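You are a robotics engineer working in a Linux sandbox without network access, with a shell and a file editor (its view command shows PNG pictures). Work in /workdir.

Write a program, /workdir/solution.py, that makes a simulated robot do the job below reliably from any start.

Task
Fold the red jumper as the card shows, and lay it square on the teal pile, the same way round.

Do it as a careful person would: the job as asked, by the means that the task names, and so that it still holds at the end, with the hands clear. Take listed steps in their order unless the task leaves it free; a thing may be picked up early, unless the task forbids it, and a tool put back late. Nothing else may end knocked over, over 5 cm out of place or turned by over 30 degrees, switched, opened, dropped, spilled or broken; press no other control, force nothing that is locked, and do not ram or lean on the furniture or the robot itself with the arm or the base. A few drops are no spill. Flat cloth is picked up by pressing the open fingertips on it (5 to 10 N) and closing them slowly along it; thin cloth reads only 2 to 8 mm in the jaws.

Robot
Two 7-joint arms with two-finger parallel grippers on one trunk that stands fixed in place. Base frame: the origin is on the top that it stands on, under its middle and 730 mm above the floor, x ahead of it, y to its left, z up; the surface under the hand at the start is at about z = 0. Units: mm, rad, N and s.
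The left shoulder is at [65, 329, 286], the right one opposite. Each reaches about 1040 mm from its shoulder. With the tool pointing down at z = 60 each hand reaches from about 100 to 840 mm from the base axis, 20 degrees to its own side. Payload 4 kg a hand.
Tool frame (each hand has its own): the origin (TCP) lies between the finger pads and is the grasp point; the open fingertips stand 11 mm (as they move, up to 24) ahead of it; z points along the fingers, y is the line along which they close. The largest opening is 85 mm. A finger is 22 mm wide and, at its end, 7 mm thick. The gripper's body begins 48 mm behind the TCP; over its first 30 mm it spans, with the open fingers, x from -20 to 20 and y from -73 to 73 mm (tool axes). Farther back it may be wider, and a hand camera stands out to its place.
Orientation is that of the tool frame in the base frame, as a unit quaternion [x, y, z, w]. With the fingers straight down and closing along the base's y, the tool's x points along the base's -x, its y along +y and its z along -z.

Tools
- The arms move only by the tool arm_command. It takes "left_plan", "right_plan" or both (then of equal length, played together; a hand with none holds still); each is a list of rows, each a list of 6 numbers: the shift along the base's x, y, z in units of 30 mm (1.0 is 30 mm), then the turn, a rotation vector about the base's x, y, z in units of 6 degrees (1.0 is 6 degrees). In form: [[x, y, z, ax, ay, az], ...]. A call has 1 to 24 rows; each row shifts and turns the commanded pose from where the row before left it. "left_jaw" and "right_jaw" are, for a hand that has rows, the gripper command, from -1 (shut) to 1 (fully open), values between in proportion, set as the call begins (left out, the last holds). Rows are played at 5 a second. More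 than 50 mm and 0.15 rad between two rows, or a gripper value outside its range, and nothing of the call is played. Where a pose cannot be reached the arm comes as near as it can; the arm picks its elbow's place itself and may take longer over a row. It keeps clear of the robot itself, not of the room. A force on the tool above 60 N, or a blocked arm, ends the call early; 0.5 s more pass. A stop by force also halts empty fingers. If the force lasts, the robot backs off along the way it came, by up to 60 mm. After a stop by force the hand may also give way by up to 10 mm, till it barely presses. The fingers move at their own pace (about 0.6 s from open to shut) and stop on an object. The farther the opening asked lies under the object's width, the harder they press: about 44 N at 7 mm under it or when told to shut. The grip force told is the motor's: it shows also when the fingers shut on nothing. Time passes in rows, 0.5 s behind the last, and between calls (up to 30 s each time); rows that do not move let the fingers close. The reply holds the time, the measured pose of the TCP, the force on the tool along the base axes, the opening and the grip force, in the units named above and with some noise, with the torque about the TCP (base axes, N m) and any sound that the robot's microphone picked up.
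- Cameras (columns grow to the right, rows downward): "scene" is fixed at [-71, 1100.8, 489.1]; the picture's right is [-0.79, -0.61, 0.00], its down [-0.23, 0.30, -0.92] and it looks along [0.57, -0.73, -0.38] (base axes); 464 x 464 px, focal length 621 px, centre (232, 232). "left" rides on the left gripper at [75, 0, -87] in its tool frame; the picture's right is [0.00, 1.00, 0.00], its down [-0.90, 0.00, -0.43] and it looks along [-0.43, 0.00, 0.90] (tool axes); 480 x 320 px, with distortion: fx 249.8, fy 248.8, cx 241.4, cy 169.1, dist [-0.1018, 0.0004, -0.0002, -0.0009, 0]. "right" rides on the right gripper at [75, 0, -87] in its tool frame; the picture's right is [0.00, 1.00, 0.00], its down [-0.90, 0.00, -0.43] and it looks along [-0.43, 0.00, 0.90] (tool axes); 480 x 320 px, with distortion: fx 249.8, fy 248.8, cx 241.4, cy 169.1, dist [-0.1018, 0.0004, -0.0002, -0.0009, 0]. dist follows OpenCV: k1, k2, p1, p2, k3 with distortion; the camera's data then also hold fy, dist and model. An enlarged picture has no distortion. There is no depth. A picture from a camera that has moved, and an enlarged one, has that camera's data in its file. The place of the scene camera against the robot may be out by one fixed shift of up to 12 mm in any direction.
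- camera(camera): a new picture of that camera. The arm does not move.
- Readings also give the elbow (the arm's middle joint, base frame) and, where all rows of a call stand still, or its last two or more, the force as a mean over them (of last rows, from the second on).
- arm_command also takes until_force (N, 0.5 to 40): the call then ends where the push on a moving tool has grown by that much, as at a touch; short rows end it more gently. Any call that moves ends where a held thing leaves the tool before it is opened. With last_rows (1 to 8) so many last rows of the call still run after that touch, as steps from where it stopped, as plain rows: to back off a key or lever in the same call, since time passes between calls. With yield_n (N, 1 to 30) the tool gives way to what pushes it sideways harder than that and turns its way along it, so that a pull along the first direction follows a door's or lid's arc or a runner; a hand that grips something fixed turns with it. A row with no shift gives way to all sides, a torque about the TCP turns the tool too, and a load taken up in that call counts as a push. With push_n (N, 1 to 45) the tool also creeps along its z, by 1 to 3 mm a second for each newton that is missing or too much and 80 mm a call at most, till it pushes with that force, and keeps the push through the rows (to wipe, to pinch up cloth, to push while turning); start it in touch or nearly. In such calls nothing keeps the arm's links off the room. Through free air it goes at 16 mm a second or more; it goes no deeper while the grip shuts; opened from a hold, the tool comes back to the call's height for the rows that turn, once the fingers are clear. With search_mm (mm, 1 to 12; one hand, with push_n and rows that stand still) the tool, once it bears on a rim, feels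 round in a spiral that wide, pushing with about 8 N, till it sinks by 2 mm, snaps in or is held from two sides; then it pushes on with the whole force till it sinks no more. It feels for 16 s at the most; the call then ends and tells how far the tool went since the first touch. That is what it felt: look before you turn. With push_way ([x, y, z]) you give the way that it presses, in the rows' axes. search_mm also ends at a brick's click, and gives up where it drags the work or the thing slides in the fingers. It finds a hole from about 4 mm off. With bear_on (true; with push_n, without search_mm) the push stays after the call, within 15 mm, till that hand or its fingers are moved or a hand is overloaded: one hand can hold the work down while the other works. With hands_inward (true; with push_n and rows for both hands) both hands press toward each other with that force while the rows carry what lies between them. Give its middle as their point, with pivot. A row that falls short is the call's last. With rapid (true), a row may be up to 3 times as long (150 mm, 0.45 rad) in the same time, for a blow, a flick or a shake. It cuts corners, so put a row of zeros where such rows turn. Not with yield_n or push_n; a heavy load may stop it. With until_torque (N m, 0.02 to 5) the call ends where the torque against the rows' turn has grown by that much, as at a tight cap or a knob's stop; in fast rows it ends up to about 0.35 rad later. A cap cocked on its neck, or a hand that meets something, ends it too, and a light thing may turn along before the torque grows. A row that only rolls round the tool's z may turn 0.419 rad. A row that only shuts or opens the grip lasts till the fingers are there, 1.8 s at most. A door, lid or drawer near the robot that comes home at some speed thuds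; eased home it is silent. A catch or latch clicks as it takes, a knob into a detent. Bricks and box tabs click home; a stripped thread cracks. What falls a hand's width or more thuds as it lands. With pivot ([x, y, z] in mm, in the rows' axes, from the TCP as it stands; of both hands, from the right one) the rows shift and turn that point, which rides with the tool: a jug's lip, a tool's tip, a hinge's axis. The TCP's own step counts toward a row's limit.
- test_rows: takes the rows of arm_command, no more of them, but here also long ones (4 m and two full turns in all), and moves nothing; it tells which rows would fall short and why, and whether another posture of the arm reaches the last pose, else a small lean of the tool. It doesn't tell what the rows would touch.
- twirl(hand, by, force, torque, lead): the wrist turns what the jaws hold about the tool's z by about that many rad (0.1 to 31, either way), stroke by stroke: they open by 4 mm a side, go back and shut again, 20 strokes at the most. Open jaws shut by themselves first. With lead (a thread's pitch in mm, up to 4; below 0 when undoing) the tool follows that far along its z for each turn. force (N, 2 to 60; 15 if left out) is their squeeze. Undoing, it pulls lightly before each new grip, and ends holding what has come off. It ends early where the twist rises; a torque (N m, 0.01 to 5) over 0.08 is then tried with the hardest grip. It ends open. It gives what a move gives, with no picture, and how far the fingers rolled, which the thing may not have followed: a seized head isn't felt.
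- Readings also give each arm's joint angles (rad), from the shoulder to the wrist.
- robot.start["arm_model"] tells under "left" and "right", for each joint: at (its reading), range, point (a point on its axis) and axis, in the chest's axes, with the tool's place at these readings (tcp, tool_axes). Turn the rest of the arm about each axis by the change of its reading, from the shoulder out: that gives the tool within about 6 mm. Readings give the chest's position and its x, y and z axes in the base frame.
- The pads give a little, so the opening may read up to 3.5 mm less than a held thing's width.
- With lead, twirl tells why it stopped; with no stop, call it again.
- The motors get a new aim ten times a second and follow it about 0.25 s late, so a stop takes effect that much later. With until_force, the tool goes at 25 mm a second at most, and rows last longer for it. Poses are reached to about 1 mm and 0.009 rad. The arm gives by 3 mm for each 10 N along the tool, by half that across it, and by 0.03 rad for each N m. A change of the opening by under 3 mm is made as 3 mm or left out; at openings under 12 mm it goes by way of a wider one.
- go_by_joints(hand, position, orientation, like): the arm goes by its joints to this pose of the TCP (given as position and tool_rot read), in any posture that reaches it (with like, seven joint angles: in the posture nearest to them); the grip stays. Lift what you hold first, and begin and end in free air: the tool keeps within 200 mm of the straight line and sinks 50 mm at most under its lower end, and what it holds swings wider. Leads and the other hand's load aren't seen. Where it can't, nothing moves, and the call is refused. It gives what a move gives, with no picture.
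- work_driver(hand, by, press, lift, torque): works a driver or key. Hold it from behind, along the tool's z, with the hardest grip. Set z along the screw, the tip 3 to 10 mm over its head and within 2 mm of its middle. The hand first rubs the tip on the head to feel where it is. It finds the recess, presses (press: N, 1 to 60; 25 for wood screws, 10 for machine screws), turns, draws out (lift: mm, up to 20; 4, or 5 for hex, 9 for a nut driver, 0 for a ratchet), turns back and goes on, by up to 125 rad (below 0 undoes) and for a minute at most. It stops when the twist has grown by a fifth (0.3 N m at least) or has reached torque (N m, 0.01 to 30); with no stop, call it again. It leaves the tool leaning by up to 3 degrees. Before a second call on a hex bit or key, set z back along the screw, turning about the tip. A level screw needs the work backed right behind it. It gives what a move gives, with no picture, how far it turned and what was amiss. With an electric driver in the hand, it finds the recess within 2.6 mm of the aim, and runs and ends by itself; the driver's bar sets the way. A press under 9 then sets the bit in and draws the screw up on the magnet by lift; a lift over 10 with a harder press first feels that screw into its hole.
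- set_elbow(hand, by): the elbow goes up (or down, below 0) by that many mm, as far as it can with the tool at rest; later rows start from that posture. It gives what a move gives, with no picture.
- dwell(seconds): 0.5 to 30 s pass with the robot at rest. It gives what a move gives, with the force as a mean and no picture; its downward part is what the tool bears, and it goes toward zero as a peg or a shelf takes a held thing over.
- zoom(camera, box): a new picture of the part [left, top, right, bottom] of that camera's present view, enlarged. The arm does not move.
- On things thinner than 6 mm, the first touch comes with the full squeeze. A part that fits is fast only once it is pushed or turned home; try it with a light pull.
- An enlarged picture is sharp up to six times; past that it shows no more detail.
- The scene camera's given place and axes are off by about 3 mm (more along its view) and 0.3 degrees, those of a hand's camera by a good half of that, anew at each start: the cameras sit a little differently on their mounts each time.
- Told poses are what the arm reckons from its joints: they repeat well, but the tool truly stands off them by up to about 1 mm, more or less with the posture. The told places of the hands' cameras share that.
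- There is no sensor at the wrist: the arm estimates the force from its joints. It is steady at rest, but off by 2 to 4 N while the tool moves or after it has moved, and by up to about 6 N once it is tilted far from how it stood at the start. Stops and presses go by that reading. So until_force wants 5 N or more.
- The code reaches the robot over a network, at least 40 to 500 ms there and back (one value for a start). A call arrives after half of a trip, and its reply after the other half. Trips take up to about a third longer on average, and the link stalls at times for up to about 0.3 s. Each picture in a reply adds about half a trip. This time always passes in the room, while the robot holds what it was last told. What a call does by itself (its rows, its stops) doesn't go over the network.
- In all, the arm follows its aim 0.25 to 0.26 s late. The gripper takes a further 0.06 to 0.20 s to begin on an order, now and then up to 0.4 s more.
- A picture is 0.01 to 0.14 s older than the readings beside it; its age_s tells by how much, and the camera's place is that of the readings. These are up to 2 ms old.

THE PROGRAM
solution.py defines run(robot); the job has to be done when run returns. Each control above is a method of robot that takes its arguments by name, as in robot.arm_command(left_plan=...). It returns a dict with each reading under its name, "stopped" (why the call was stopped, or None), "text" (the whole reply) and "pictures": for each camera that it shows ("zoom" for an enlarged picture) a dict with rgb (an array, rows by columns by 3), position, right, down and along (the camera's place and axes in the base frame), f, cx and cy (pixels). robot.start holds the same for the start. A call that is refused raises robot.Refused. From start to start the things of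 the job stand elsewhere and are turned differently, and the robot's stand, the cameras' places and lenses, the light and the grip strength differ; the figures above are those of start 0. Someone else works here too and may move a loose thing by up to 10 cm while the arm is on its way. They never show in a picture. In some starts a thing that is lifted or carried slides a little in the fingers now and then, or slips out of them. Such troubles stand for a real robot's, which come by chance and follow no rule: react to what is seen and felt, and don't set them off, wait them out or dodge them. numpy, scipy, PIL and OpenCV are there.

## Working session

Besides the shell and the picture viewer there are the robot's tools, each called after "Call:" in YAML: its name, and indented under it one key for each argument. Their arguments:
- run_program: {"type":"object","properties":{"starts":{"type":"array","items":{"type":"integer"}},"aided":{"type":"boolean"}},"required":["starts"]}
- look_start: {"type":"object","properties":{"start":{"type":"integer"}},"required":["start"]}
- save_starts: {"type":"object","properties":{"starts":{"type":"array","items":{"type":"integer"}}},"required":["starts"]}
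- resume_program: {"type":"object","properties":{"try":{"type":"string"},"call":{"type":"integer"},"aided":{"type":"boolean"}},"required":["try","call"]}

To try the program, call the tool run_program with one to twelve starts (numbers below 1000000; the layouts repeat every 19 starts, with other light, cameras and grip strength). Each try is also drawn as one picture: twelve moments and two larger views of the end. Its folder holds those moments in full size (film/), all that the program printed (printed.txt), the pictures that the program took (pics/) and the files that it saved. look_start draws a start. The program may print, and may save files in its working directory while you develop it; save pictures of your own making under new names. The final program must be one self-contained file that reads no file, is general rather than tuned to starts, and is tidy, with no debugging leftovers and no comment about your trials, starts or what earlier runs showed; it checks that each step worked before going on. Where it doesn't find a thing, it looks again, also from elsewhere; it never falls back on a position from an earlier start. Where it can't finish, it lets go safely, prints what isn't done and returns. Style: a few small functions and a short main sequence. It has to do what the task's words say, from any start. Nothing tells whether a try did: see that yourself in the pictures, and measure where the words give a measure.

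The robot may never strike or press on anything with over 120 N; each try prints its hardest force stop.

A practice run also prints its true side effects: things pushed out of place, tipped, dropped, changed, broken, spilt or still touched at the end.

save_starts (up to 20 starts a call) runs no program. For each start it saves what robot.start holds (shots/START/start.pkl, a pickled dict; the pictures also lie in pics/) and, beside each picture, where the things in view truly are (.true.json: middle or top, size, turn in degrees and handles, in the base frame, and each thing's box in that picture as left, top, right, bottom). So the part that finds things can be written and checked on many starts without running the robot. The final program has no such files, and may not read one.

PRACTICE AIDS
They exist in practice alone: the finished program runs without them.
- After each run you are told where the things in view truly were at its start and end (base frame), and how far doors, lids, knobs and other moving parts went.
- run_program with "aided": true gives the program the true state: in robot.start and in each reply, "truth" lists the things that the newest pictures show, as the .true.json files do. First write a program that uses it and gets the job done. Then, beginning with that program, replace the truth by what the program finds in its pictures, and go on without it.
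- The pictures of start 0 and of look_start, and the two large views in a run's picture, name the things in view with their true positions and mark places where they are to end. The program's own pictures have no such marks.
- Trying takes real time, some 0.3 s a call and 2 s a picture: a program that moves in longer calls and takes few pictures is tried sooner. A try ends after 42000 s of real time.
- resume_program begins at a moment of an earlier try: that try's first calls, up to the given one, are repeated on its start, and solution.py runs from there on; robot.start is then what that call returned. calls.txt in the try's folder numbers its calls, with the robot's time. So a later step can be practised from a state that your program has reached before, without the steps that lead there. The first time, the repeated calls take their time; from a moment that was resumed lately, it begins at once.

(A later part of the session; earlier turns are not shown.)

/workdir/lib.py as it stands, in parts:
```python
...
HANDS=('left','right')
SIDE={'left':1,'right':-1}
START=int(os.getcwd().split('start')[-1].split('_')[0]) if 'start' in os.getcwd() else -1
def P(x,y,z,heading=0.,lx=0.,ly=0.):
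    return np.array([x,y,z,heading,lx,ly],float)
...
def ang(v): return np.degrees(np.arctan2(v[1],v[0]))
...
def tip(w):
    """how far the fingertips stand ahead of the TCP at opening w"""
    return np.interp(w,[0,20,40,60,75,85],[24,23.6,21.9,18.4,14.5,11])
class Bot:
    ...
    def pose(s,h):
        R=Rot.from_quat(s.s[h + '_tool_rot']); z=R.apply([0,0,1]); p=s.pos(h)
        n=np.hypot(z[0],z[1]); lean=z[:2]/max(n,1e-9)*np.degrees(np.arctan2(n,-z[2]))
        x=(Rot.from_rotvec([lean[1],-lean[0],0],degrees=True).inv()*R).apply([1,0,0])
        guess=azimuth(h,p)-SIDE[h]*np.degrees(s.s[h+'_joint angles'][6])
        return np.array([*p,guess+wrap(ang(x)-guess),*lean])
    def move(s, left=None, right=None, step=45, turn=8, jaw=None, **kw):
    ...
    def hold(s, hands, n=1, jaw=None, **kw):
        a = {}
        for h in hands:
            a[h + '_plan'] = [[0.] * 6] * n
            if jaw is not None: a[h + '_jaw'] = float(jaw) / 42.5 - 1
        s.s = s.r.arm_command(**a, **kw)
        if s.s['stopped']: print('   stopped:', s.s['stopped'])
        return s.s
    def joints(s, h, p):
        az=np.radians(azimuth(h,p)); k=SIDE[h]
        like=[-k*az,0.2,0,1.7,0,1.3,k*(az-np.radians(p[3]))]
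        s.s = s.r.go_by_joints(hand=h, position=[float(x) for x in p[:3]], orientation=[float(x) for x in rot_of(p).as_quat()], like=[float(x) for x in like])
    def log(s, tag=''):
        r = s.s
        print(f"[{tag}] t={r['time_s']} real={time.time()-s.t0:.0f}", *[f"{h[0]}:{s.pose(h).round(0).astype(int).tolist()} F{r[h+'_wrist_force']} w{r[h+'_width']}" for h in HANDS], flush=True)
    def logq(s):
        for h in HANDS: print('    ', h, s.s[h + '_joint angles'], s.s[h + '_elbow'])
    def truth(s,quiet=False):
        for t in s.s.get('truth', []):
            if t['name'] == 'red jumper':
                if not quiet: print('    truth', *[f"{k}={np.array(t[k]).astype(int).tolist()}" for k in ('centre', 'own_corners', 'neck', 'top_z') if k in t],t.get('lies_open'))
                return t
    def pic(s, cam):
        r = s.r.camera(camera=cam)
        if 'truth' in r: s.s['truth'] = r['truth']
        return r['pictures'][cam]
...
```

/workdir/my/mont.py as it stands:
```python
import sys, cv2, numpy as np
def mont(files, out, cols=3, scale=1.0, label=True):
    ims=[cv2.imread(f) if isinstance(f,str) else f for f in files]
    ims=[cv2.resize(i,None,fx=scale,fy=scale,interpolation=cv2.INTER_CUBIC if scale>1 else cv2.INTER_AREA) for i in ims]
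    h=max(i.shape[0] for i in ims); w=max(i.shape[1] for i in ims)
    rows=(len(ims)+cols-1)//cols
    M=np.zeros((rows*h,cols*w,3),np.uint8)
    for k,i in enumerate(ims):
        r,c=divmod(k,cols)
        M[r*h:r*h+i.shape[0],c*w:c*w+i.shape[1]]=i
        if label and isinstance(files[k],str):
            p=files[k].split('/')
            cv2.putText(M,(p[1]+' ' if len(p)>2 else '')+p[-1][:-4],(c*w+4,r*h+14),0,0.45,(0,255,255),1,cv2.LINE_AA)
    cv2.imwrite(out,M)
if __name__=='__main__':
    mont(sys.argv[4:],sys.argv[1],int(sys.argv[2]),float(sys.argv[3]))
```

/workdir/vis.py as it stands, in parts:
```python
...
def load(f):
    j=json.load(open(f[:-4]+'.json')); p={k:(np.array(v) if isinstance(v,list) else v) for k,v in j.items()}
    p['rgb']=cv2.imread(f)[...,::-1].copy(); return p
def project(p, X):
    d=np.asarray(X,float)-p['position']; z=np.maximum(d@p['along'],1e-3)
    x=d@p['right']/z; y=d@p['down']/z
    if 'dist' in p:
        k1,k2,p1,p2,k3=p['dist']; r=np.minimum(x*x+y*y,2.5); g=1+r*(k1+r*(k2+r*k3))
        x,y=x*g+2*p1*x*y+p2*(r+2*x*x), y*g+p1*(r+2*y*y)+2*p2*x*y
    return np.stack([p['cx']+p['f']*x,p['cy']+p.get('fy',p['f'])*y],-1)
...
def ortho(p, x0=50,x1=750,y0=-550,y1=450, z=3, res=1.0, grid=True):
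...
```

View /workdir/my/m.png

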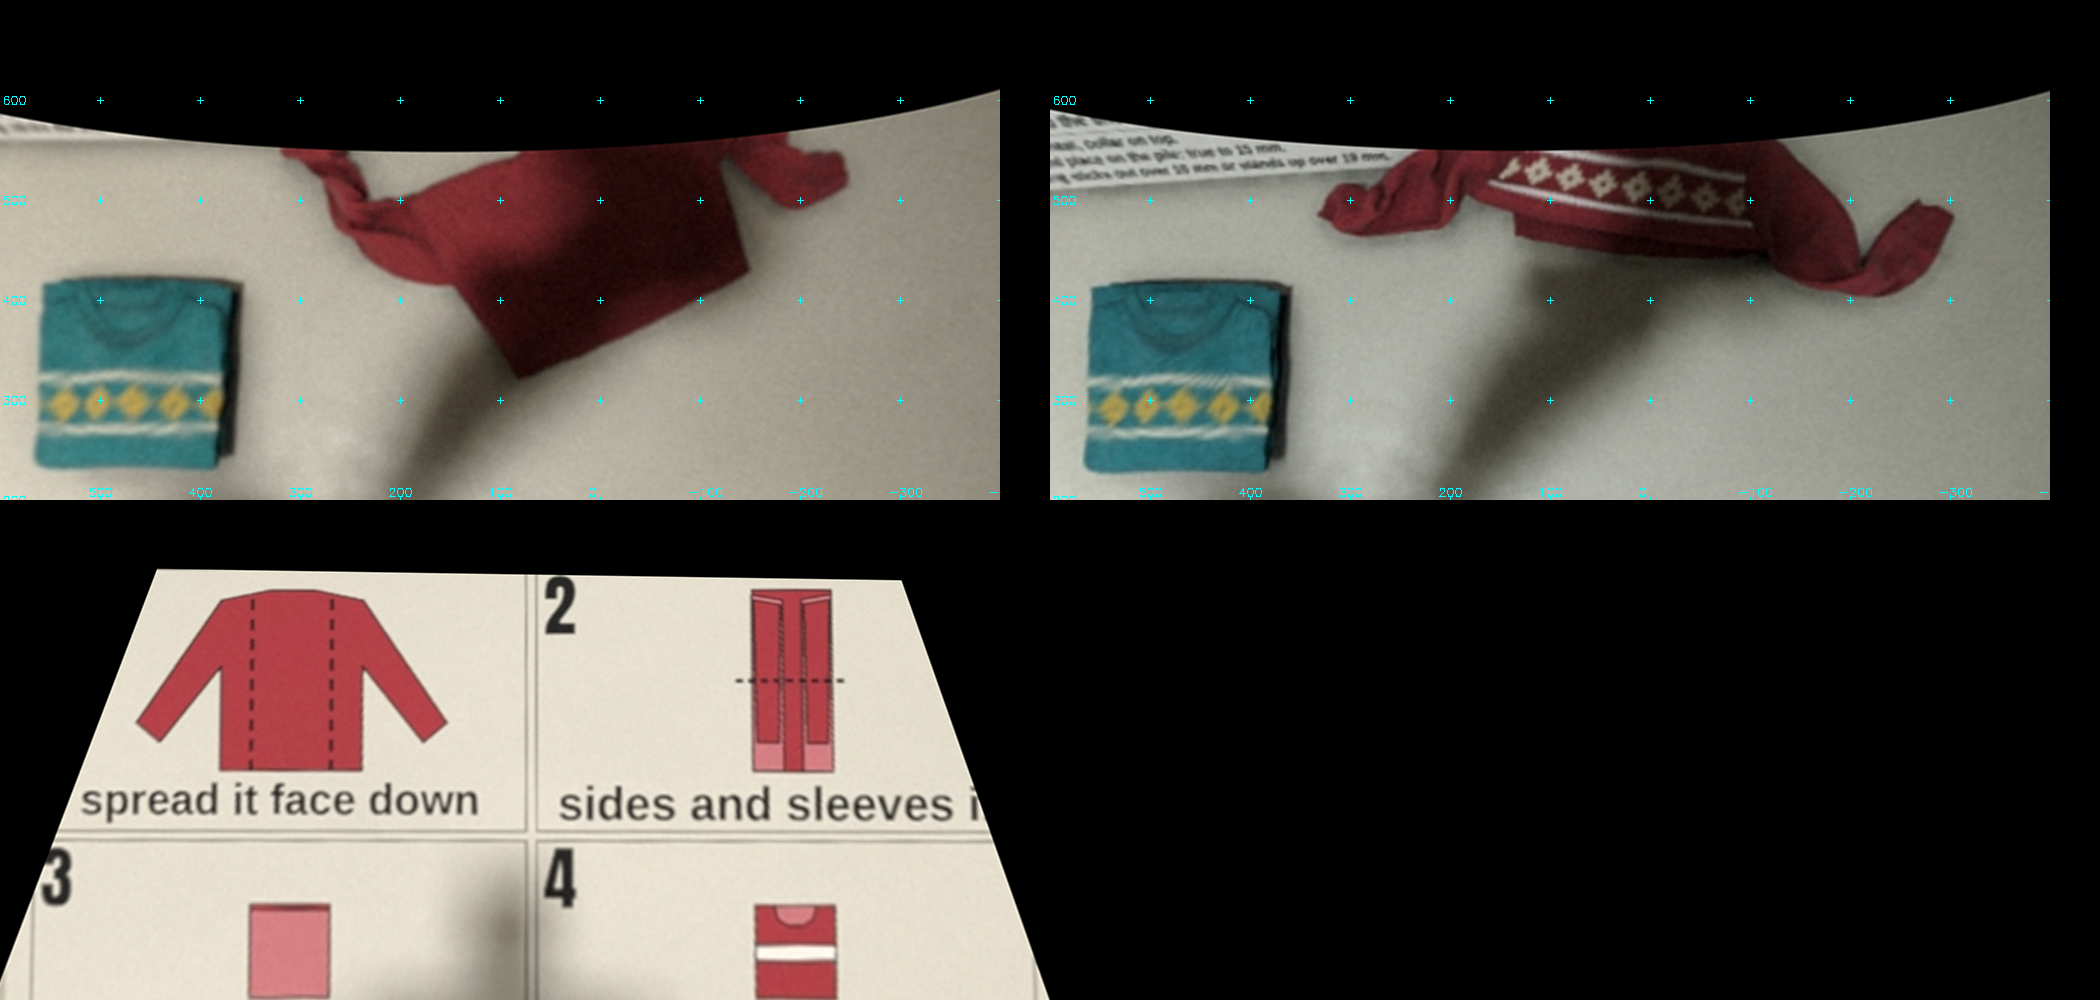

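```bash
cd /workdir
cat >> lib.py <<'EOF'

from vis import project, rays, ground
import builtins
_log=open('log.txt','a') if START>=0 else None
def print(*a,**k):
    builtins.print(*a,file=_log,flush=True)
RES=2.0; X0,X1,Y0,Y1=40,780,-640,860
GX,GY=np.meshgrid(np.arange(X0,X1,RES),np.arange(Y0,Y1,RES),indexing='ij')
def redness(p):
    rgb=cv2.GaussianBlur(p['rgb'].astype(np.float32),(0,0),0.7)
    rgb=rgb/np.median(rgb[:190].reshape(-1,3),axis=0)*150
    return (rgb[...,0]-rgb[...,1])/(rgb.sum(-1)+25)
def warp(p,im,z=4,fill=0):
    uv=project(p,np.dstack([GX,GY,GX*0+z])).astype(np.float32)
    return cv2.remap(im,uv[...,0],uv[...,1],cv2.INTER_LINEAR,borderValue=fill)
def red_map(pics,z=4):
    m=np.any([warp(p,redness(p),z)>0.17 for p in pics],axis=0).astype(np.uint8)
    m=cv2.morphologyEx(m,cv2.MORPH_CLOSE,np.ones((5,5),np.uint8))
    n,lab,st,_=cv2.connectedComponentsWithStats(m)
    return lab==1+np.argmax(st[1:,4])
def red_points(pics,z=4):
    m=red_map(pics,z); return np.c_[GX[m],GY[m]]
EOF
cat > solution.py <<'EOF'
import sys; sys.path.insert(0,'/workdir')
from lib import *
def look(b,tag):
    b.move(left=[b.pose('left')+P(0,0,90),P(300,150,430,90,0,8)],right=[b.pose('right')+P(0,0,90),P(300,-150,430,-90,0,-8)],step=49); b.log(tag); b.logq()
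    b.hold(HANDS,1,jaw=85)
    pics=[b.pic('left'), b.pic('right')]; b.pic('scene'); return pics,b.truth()
def pinch(b,G,W=40,dz=1):
    b.move(**{h:G[h]+P(0,0,110) for h in G},jaw=W,step=49); b.log('above')
    b.move(**{h:G[h]+P(0,0,tip(W)+dz) for h in G},step=30); b.log('down')
    b.hold(list(G),1,jaw=0); b.log('shut')
def run(robot):
    b=Bot(robot); t=b.truth(); V=(START-17)//19
    oc=np.array(t['own_corners']); c=np.array(t['centre'])
    b.joints('right',P(300,-100,250,0)); b.joints('left',P(330,330,250,0))
    G={}
    for h,q in zip(HANDS,oc[:2]):
        d=(q-c)[:2]; d/=np.linalg.norm(d)
        G[h]=P(*(q[:2]-12*d),0,ang(d))
    pinch(b,G,30)
    m=0
    def both(*way,hd=90,**kw):
        b.move(left=[P(x,m+s,z,hd) for x,s,z in way],right=[P(x,m-s,z,-hd) for x,s,z in way],**kw)
    b.move(left=[G['left']+P(0,0,100),P(400,330,220,90),P(370,335,380,90)],right=[G['right']+P(0,0,100),P(400,-100,220,-60),P(370,-335,380,-90)],step=49); b.log('up'); b.pic('scene'); b.truth()
    S=[290,220][V%2]
    both((300,335,300),(330,335,200),(450,320,90),(550,S,40)); b.log('laid'); b.pic('scene'); b.truth()
    b.hold(HANDS,1,jaw=40); b.log('open')
    pics,t=look(b,'look1')
    pts=red_points(pics); mid=np.median(pts[:,1])
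    pts=pts[abs(pts[:,1]-mid)<180]
    hem={h:pts[np.argmax(pts@[-1,0.6*SIDE[h]])] for h in HANDS}; print('hem',hem)
    K=V//2  # pinch style
    inset,hd,W=[((8,16),90,40),((24,16),90,30),((14,18),0,30),((13,13),135,30)][K]
    G={h:P(hem[h][0]+inset[0],hem[h][1]-SIDE[h]*inset[1],0,hd*SIDE[h]) for h in HANDS}
    if K==3: G={h:P(*G[h][:3],-45*SIDE[h]) for h in G}
    pinch(b,G,W); b.pic('left'); b.pic('right')
    s=np.linalg.norm(G['left'][:2]-G['right'][:2])/2; x0=(G['left'][0]+G['right'][0])/2
    both((x0+60,s,130),(x0+200,s,230),(x0+330,s,150),(min(x0+460,650),s,32),hd=G['left'][3]); b.log('flipped'); b.pic('scene'); b.truth()
    b.hold(HANDS,1,jaw=40); b.log('open')
    pics,t=look(b,'look2')
    sh={'left':np.array(t['own_corners'][3]),'right':np.array(t['own_corners'][2])}
    G={h:P(sh[h][0]+inset[0]-3,sh[h][1]-SIDE[h]*10,0,G[h][3]) for h in HANDS}
    pinch(b,G,W); b.pic('left'); b.pic('right')
    s=135
    both((330,s,180),(380,s,430),hd=G['left'][3]); b.log('hang'); b.pic('scene'); b.truth()
    both((420,s,400),(560,s,230),(420,s,130),(230,s,34),hd=G['left'][3]) if 0 else None
    b.move(left=[P(530,s,400,G['left'][3],35),P(530,s,340,G['left'][3],35),P(380,s,180,G['left'][3],10),P(230,s,34,G['left'][3])],right=[P(530,-s,400,G['right'][3],35),P(530,-s,340,G['right'][3],35),P(380,-s,180,G['right'][3],10),P(230,-s,34,G['right'][3])]) if 0 else None
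    both((400,s,410),(400,s,240),(200,s,34),hd=G['left'][3]); b.log('laid'); b.pic('scene'); b.truth()
    b.hold(HANDS,1,jaw=40); b.log('open')
    pics,t=look(b,'look3')
EOF
sed -i '/if 0 else None/d' solution.py
```

```text
(no output)
```

```bash
cd /workdir; python3 - <<'EOF'
s=open('solution.py').read()
s=s.replace("both((x0+60,s,130),(x0+200,s,230),(x0+330,s,150),(min(x0+460,650),s,32),hd=G['left'][3])","both((x0+60,s,120),(x0+200,s,195),(x0+330,s,140),(min(x0+460,660),s,32),hd=G['left'][3])")
s=s.replace("both((400,s,410),(400,s,240),(200,s,34),hd=G['left'][3])","b.move(**{h:[P(x,s*SIDE[h],z,G[h][3],l) for x,z,l in [(630,420,55),(630,370,55),(450,210,25),(215,34,0)]] for h in HANDS})")
s=s.replace("both((330,s,180),(380,s,430)","both((340,s,180),(400,s,430)")
open('solution.py','w').write(s)
EOF
```

```text
(no output)
```

Call:
run_program:
  starts: [17,36,55,74,93,112,131,150]
  aided: true

```text
start 17: the program ran to its end; ended at 86 s after 43 calls; force stops 0; side effects: none; picture: runs/008_start17/film.png
truly, at the start (base frame, mm): red jumper middle [502.0, 233.0, 24.0], its own corners (two of the hem, then the upper outer ends) [[504.0, 330.0, 5.0], [601.0, 158.0, 3.0], [532.0, 193.0, 9.0], [449.0, 221.0, 3.0]], the middle of its top edge [565.0, 265.0, 1.0], 20% lying open; folding card middle [610.0, 620.0, 133.0], turned -90.0 degrees; folded teal jumper middle [329.0, 684.0, 38.0], turned -115.0 degrees; folded teal jumper middle [333.0, 688.0, 13.0], turned -118.0 degrees
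truly, at the end (base frame, mm): red jumper middle [350.0, 4.0, 5.0], its own corners (two of the hem, then the upper outer ends) [[489.0, 161.0, 1.0], [483.0, -160.0, 2.0], [209.0, -149.0, 11.0], [213.0, 148.0, 10.0]], the middle of its top edge [209.0, -2.0, 2.0], 80% lying open

start 36: the program ran to its end; ended at 76 s after 43 calls; force stops 0; side effects: none; picture: runs/008_start36/film.png
truly, at the start (base frame, mm): red jumper middle [502.0, 233.0, 24.0], its own corners (two of the hem, then the upper outer ends) [[504.0, 330.0, 5.0], [601.0, 158.0, 3.0], [532.0, 193.0, 9.0], [449.0, 221.0, 3.0]], the middle of its top edge [565.0, 265.0, 1.0], 20% lying open; folding card middle [610.0, 620.0, 133.0], turned -90.0 degrees; folded teal jumper middle [329.0, 684.0, 38.0], turned -115.0 degrees; folded teal jumper middle [333.0, 688.0, 13.0], turned -118.0 degrees
truly, at the end (base frame, mm): red jumper middle [349.0, 3.0, 5.0], its own corners (two of the hem, then the upper outer ends) [[486.0, 147.0, 2.0], [475.0, -167.0, 4.0], [208.0, -148.0, 13.0], [208.0, 151.0, 4.0]], the middle of its top edge [169.0, -6.0, 2.0], 81% lying open

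start 55: the program ran to its end; ended at 90 s after 43 calls; force stops 0; side effects: none; picture: runs/008_start55/film.png
truly, at the start (base frame, mm): red jumper middle [502.0, 233.0, 24.0], its own corners (two of the hem, then the upper outer ends) [[504.0, 330.0, 5.0], [601.0, 158.0, 3.0], [532.0, 193.0, 9.0], [449.0, 221.0, 3.0]], the middle of its top edge [565.0, 265.0, 1.0], 20% lying open; folding card middle [610.0, 620.0, 133.0], turned -90.0 degrees; folded teal jumper middle [329.0, 684.0, 38.0], turned -115.0 degrees; folded teal jumper middle [333.0, 688.0, 13.0], turned -118.0 degrees
truly, at the end (base frame, mm): red jumper middle [343.0, 0.0, 6.0], its own corners (two of the hem, then the upper outer ends) [[482.0, 192.0, 13.0], [479.0, -174.0, 5.0], [211.0, -146.0, 1.0], [211.0, 144.0, 1.0]], the middle of its top edge [207.0, 2.0, 2.0], 80% lying open

start 74: the program ran to its end; ended at 81 s after 43 calls; force stops 0; side effects: none; picture: runs/008_start74/film.png
truly, at the start (base frame, mm): red jumper middle [502.0, 233.0, 24.0], its own corners (two of the hem, then the upper outer ends) [[504.0, 331.0, 5.0], [601.0, 158.0, 3.0], [532.0, 194.0, 9.0], [449.0, 221.0, 3.0]], the middle of its top edge [564.0, 265.0, 1.0], 20% lying open; folding card middle [609.0, 620.0, 133.0], turned -90.0 degrees; folded teal jumper middle [328.0, 685.0, 38.0], turned -115.0 degrees; folded teal jumper middle [332.0, 688.0, 13.0], turned -118.0 degrees
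truly, at the end (base frame, mm): red jumper middle [345.0, -1.0, 6.0], its own corners (two of the hem, then the upper outer ends) [[484.0, 188.0, 6.0], [478.0, -184.0, 6.0], [217.0, -148.0, 1.0], [207.0, 145.0, 1.0]], the middle of its top edge [200.0, -4.0, 2.0], 80% lying open

start 93: the program ran to its end; ended at 91 s after 43 calls; force stops 0; side effects: none; picture: runs/008_start93/film.png
truly, at the start (base frame, mm): red jumper middle [502.0, 233.0, 24.0], its own corners (two of the hem, then the upper outer ends) [[504.0, 331.0, 5.0], [601.0, 158.0, 3.0], [532.0, 194.0, 9.0], [449.0, 221.0, 3.0]], the middle of its top edge [564.0, 265.0, 1.0], 20% lying open; folding card middle [609.0, 620.0, 133.0], turned -90.0 degrees; folded teal jumper middle [328.0, 685.0, 38.0], turned -115.0 degrees; folded teal jumper middle [332.0, 688.0, 13.0], turned -118.0 degrees
truly, at the end (base frame, mm): red jumper middle [352.0, 0.0, 4.0], its own corners (two of the hem, then the upper outer ends) [[484.0, 197.0, 9.0], [480.0, -172.0, 6.0], [204.0, -145.0, 6.0], [204.0, 143.0, 14.0]], the middle of its top edge [173.0, 5.0, 2.0], 84% lying open

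start 112: the program ran to its end; ended at 88 s after 43 calls; force stops 0; side effects: none; picture: runs/008_start112/film.png
truly, at the start (base frame, mm): red jumper middle [502.0, 233.0, 24.0], its own corners (two of the hem, then the upper outer ends) [[504.0, 330.0, 5.0], [601.0, 158.0, 3.0], [532.0, 193.0, 9.0], [449.0, 221.0, 3.0]], the middle of its top edge [565.0, 265.0, 1.0], 20% lying open; folding card middle [610.0, 620.0, 133.0], turned -90.0 degrees
truly, at the end (base frame, mm): red jumper middle [346.0, 1.0, 5.0], its own corners (two of the hem, then the upper outer ends) [[462.0, 176.0, 9.0], [493.0, -174.0, 5.0], [205.0, -141.0, 3.0], [200.0, 141.0, 14.0]], the middle of its top edge [162.0, 3.0, 2.0], 83% lying open

start 131: the program ran to its end; ended at 89 s after 43 calls; force stops 0; side effects: none; picture: runs/008_start131/film.png
truly, at the start (base frame, mm): red jumper middle [502.0, 233.0, 24.0], its own corners (two of the hem, then the upper outer ends) [[504.0, 331.0, 5.0], [601.0, 158.0, 3.0], [532.0, 194.0, 9.0], [449.0, 221.0, 3.0]], the middle of its top edge [564.0, 265.0, 1.0], 20% lying open; folding card middle [609.0, 620.0, 133.0], turned -90.0 degrees; folded teal jumper middle [328.0, 685.0, 38.0], turned -115.0 degrees; folded teal jumper middle [332.0, 688.0, 13.0], turned -118.0 degrees
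truly, at the end (base frame, mm): red jumper middle [347.0, 0.0, 5.0], its own corners (two of the hem, then the upper outer ends) [[482.0, 158.0, 10.0], [486.0, -153.0, 6.0], [201.0, -149.0, 10.0], [203.0, 145.0, 8.0]], the middle of its top edge [164.0, 0.0, 2.0], 83% lying open

start 150: the program ran to its end; ended at 87 s after 43 calls; force stops 0; side effects: none; picture: runs/008_start150/film.png
truly, at the start (base frame, mm): red jumper middle [502.0, 233.0, 24.0], its own corners (two of the hem, then the upper outer ends) [[504.0, 331.0, 5.0], [601.0, 158.0, 3.0], [532.0, 194.0, 9.0], [449.0, 221.0, 3.0]], the middle of its top edge [564.0, 265.0, 1.0], 20% lying open; folding card middle [609.0, 620.0, 133.0], turned -90.0 degrees; folded teal jumper middle [328.0, 685.0, 38.0], turned -115.0 degrees
truly, at the end (base frame, mm): red jumper middle [346.0, 0.0, 5.0], its own corners (two of the hem, then the upper outer ends) [[460.0, 138.0, 5.0], [489.0, -146.0, 5.0], [206.0, -151.0, 13.0], [205.0, 148.0, 22.0]], the middle of its top edge [162.0, -1.0, 2.0], 81% lying open
```

```bash
cd /workdir; cat runs/008_start17/log.txt | cut -c1-200; cat > my/tops.py <<'EOF'
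import sys,glob; sys.path.insert(0,'/workdir'); sys.path.insert(0,'/workdir/my')
from vis import *; from mont import mont
def pairs(run):
    fs=sorted(glob.glob(run+'/pics/*_left.png')); out=[]
    for f in fs[1:]:
        n=int(os.path.basename(f)[:3]); g=f'{run}/pics/{n+1:03d}_right.png'
        if os.path.exists(g):
            l,r=load(f),load(g)
            if l['position'][2]>330: out.append((l,r))
    return out
def both(l,r,x0=100,x1=720,y0=-400,y1=400,res=1.6,z=4):
    a=ortho(l,x0,x1,y0,y1,z,res); b=ortho(r,x0,x1,y0,y1,z,res); c=int((y1-(l['position'][1]+r['position'][1])/2)/res)
    a[:,c:]=b[:,c:]; return a
if __name__=='__main__':
    ims=[]
    for run in sys.argv[2:]:
        for l,r in pairs(run):
            im=both(l,r,res=2.0); cv2.putText(im,run.split('/')[-1],(30,14),0,0.5,(0,255,255),1); ims.append(im)
    mont(ims,'/workdir/my/m.png',int(sys.argv[1]))
EOF
python3 my/tops.py 6 runs/008_start{17,36,55,74,93,112,131,150}
```

```text
    truth centre=[502, 233, 24] own_corners=[[504, 330, 5], [601, 158, 3], [532, 193, 9], [449, 221, 3]] neck=[565, 265, 1] top_z=88 0.2
[above] t=22.6 real=17 l:[504, 318, 109, 89, 0, 0] F[0.3, 0.8, -0.2] w30.0 r:[590, 163, 110, -38, 0, 0] F[1.1, -0.8, -0.6] w30.0
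[down] t=24.6 real=30 l:[506, 319, 27, 89, 0, 0] F[-0.4, -0.1, 8.1] w30.0 r:[593, 168, 27, -37, 0, 0] F[0.4, 1.3, 16.6] w30.4
[shut] t=30.3 real=203 l:[505, 318, 28, 89, 0, 0] F[-1.8, 0.6, 8.9] w4.0 r:[593, 167, 29, -37, 0, 0] F[-0.6, -0.6, 5.1] w3.6
[up] t=36.0 real=333 l:[369, 334, 376, 90, 0, 0] F[-0.3, -1.7, -0.5] w4.0 r:[370, -335, 376, -90, 0, 0] F[-0.8, -0.3, -0.5] w3.6
    truth centre=[369, -9, 258] own_corners=[[369, 350, 345], [371, -349, 355], [373, -167, 202], [377, 144, 203]] neck=[373, -13, 160] top_z=365 0.18
[laid] t=40.8 real=428 l:[549, 290, 40, 90, 0, 0] F[-0.9, 0.9, 0.4] w4.0 r:[549, -290, 40, -90, 0, 0] F[-0.7, -0.3, -2.6] w3.6
    truth centre=[427, -9, 8] own_corners=[[546, 303, 16], [550, -305, 20], [372, -169, 5], [360, 142, 1]] neck=[352, -19, 2] top_z=45 0.6
[open] t=42.4 real=458 l:[549, 290, 40, 90, 0, 0] F[-0.8, 0.8, 0.4] w40.0 r:[550, -290, 40, -90, 0, 0] F[-0.6, -0.5, -2.5] w40.4
[look1] t=46.1 real=479 l:[300, 151, 430, 90, 0, 8] F[-0.8, -0.2, 0.0] w40.0 r:[301, -150, 430, -90, 0, -8] F[-0.3, 1.6, 0.2] w40.4
     left [0.867, 0.031, 0.129, 1.445, 0.103, 1.761, -2.3] [73.0, 322.9, 706.0]
     right [2.094, 0.288, 1.798, 1.47, -0.15, 1.773, -1.887] [9.1, -214.9, 687.9]
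    truth centre=[426, -9, 7] own_corners=[[549, 306, 12], [556, -301, 8], [370, -168, 1], [360, 142, 1]] neck=[352, -19, 2] top_z=47 0.61
hem {'left': array([264., 116.]), 'right': array([ 272., -130.])}
[above] t=50.4 real=483 l:[272, 101, 110, 90, 0, 0] F[-1.1, 0.8, -0.4] w40.4 r:[280, -114, 110, -90, 0, 0] F[-1.6, 0.3, -1.9] w40.0
[down] t=52.0 real=491 l:[273, 98, 24, 90, 0, 0] F[-1.4, 0.3, 5.0] w40.8 r:[280, -114, 25, -90, 0, 0] F[-0.1, 1.4, 6.1] w40.4
[shut] t=53.3 real=512 l:[274, 98, 26, 90, 0, 0] F[0.4, 0.3, 8.6] w3.2 r:[281, -114, 26, -90, 0, 1] F[1.3, 0.9, 10.0] w2.4
[flipped] t=57.5 real=584 l:[658, 108, 29, 90, 0, 0] F[0.6, 0.9, -0.4] w3.2 r:[659, -108, 29, -90, 0, 0] F[0.4, -0.2, 1.2] w2.4
    truth centre=[504, -8, 6] own_corners=[[548, 308, 11], [557, -297, 8], [373, -163, 1], [373, 141, 2]] neck=[350, -15, 2] top_z=45 0.84
[open] t=59.1 real=608 l:[658, 108, 30, 90, 0, 0] F[0.7, 1.1, -0.6] w40.0 r:[659, -107, 28, -90, 0, 0] F[0.0, -0.8, 0.0] w40.4
   stopped: stopped in row 8 (left hand): the arm was blocked; the commanded pose is now the measured one
[look2] t=61.4 real=623 l:[496, 128, 258, 90, 0, 3] F[-1.1, -0.1, -0.9] w40.0 r:[497, -128, 259, -90, 0, -4] F[-0.4, -0.6, -1.9] w40.4
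     left [0.541, 0.463, 0.12, 1.417, -0.003, 1.288, -2.004] [223.8, 238.2, 662.0]
     right [1.112, 0.667, 1.168, 1.429, -0.546, 1.438, -1.524] [185.9, -97.0, 612.8]
    truth centre=[504, -8, 6] own_corners=[[548, 308, 11], [557, -297, 8], [372, -163, 1], [373, 141, 1]] neck=[350, -15, 2] top_z=45 0.88
[above] t=66.1 real=628 l:[379, 131, 110, 90, 0, 0] F[-1.2, -0.3, 0.0] w40.0 r:[377, -153, 111, -90, 0, 0] F[0.5, -0.8, -0.2] w40.0
[down] t=67.4 real=633 l:[378, 130, 25, 90, 0, 0] F[-0.4, -0.3, 3.7] w40.0 r:[378, -152, 24, -90, 0, 0] F[-1.6, -1.0, 9.2] w40.4
[shut] t=68.7 real=655 l:[380, 130, 26, 90, 0, 0] F[1.0, 0.2, 8.3] w2.8 r:[379, -152, 26, -90, 0, 0] F[-0.9, -0.1, 9.5] w2.4
[hang] t=72.8 real=715 l:[397, 136, 427, 90, 0, 0] F[-1.0, -0.9, -1.2] w2.4 r:[398, -136, 426, -90, -1, 0] F[-0.1, -0.1, -1.3] w2.4
    truth centre=[402, 3, 262] own_corners=[[424, 157, 125], [420, -156, 125], [398, -144, 408], [397, 147, 404]] neck=[365, 4, 352] top_z=419 0.17
[laid] t=78.6 real=790 l:[214, 135, 34, 90, 0, 0] F[-0.5, -0.7, 0.0] w2.4 r:[215, -135, 35, -90, 0, 0] F[-0.1, -0.9, -1.0] w2.4
    truth centre=[350, 4, 6] own_corners=[[489, 161, 1], [483, -160, 2], [215, -144, 16], [214, 146, 10]] neck=[209, -2, 2] top_z=28 0.8
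[open] t=80.2 real=811 l:[214, 136, 34, 90, 0, 0] F[-0.5, -0.7, -0.2] w40.4 r:[215, -135, 35, -90, 0, 0] F[-0.4, -0.5, -0.9] w40.4
[look3] t=83.3 real=826 l:[300, 150, 430, 90, 0, 8] F[-0.5, -0.2, 0.1] w40.4 r:[300, -149, 430, -90, 0, -8] F[-1.9, 0.2, -1.6] w40.4
     left [0.716, 0.033, -0.028, 1.442, 0.103, 1.758, -2.297] [74.0, 325.1, 706.2]
     right [2.168, 0.115, 1.621, 1.468, 0.002, 1.754, -2.108] [39.2, -277.8, 703.0]
    truth centre=[350, 4, 5] own_corners=[[489, 161, 1], [483, -160, 2], [209, -149, 11], [213, 148, 10]] neck=[209, -2, 2] top_z=27 0.8
```

View /workdir/my/m.png

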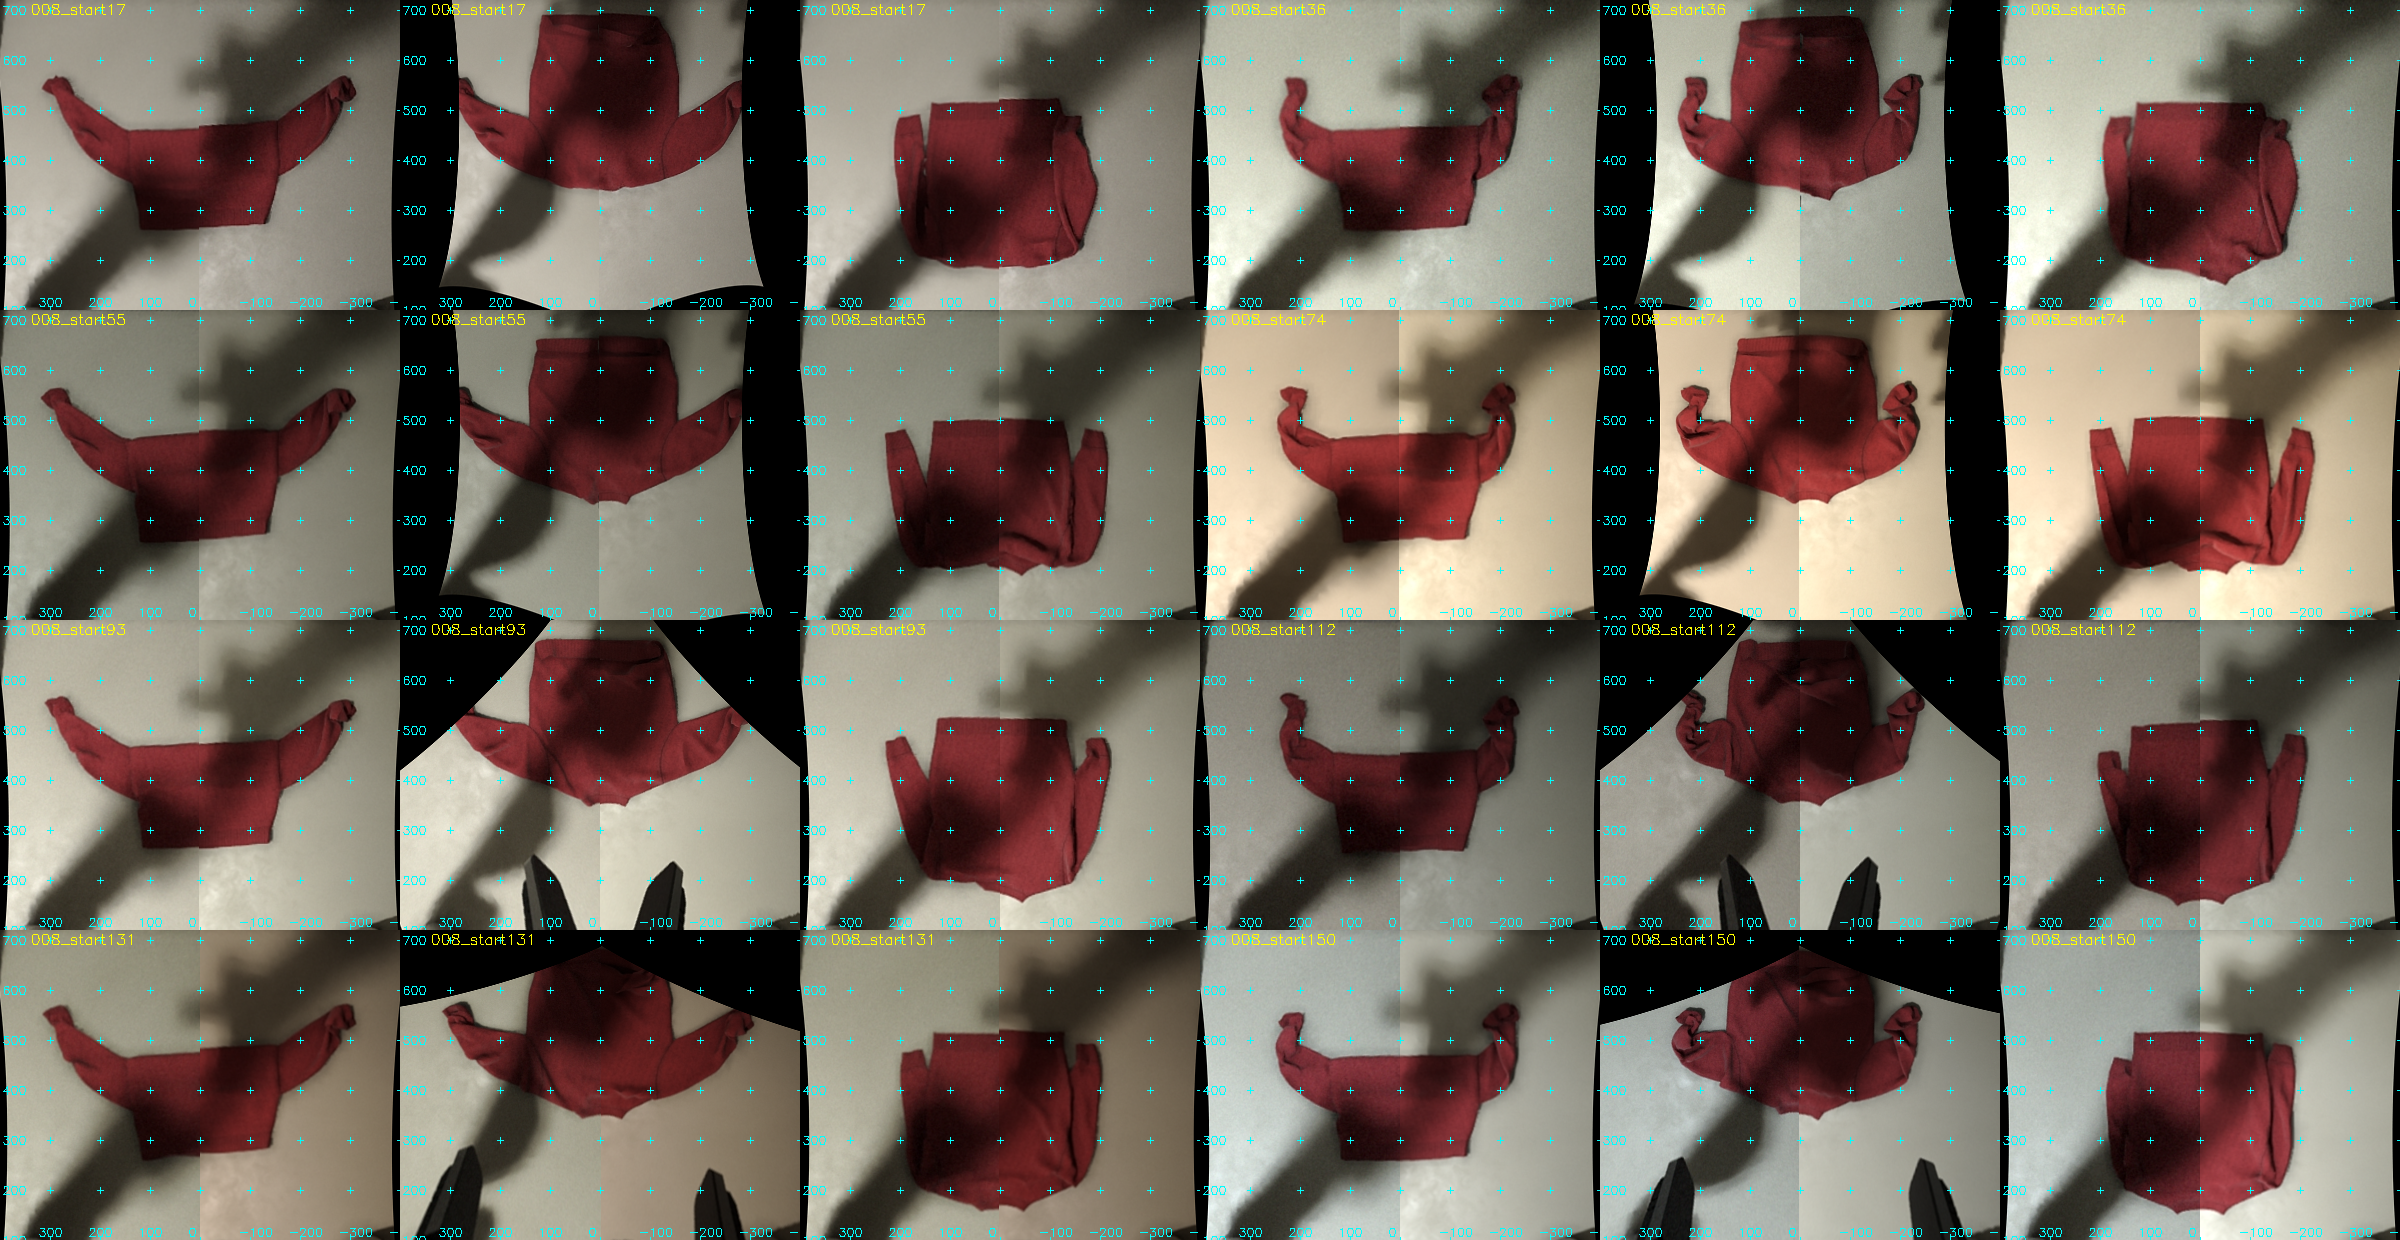

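```bash
cd /workdir
python3 - <<'EOF'
import sys; sys.path.insert(0,'/workdir'); sys.path.insert(0,'/workdir/my')
from tops import *
ims=[]
for run,k,box in [('55',1,(280,720,-300,300)),('74',1,(280,720,-300,300)),('93',2,(130,570,-300,300)),('131',2,(130,570,-300,300))]:
    l,r=pairs('/workdir/runs/008_start'+run)[k]
    im=both(l,r,*box,res=0.7); im=(255*(im/255.)**0.7).astype(np.uint8); ims.append(im)
mont(ims,'/workdir/my/m.png',2)
EOF
```

```text
(no output)
```

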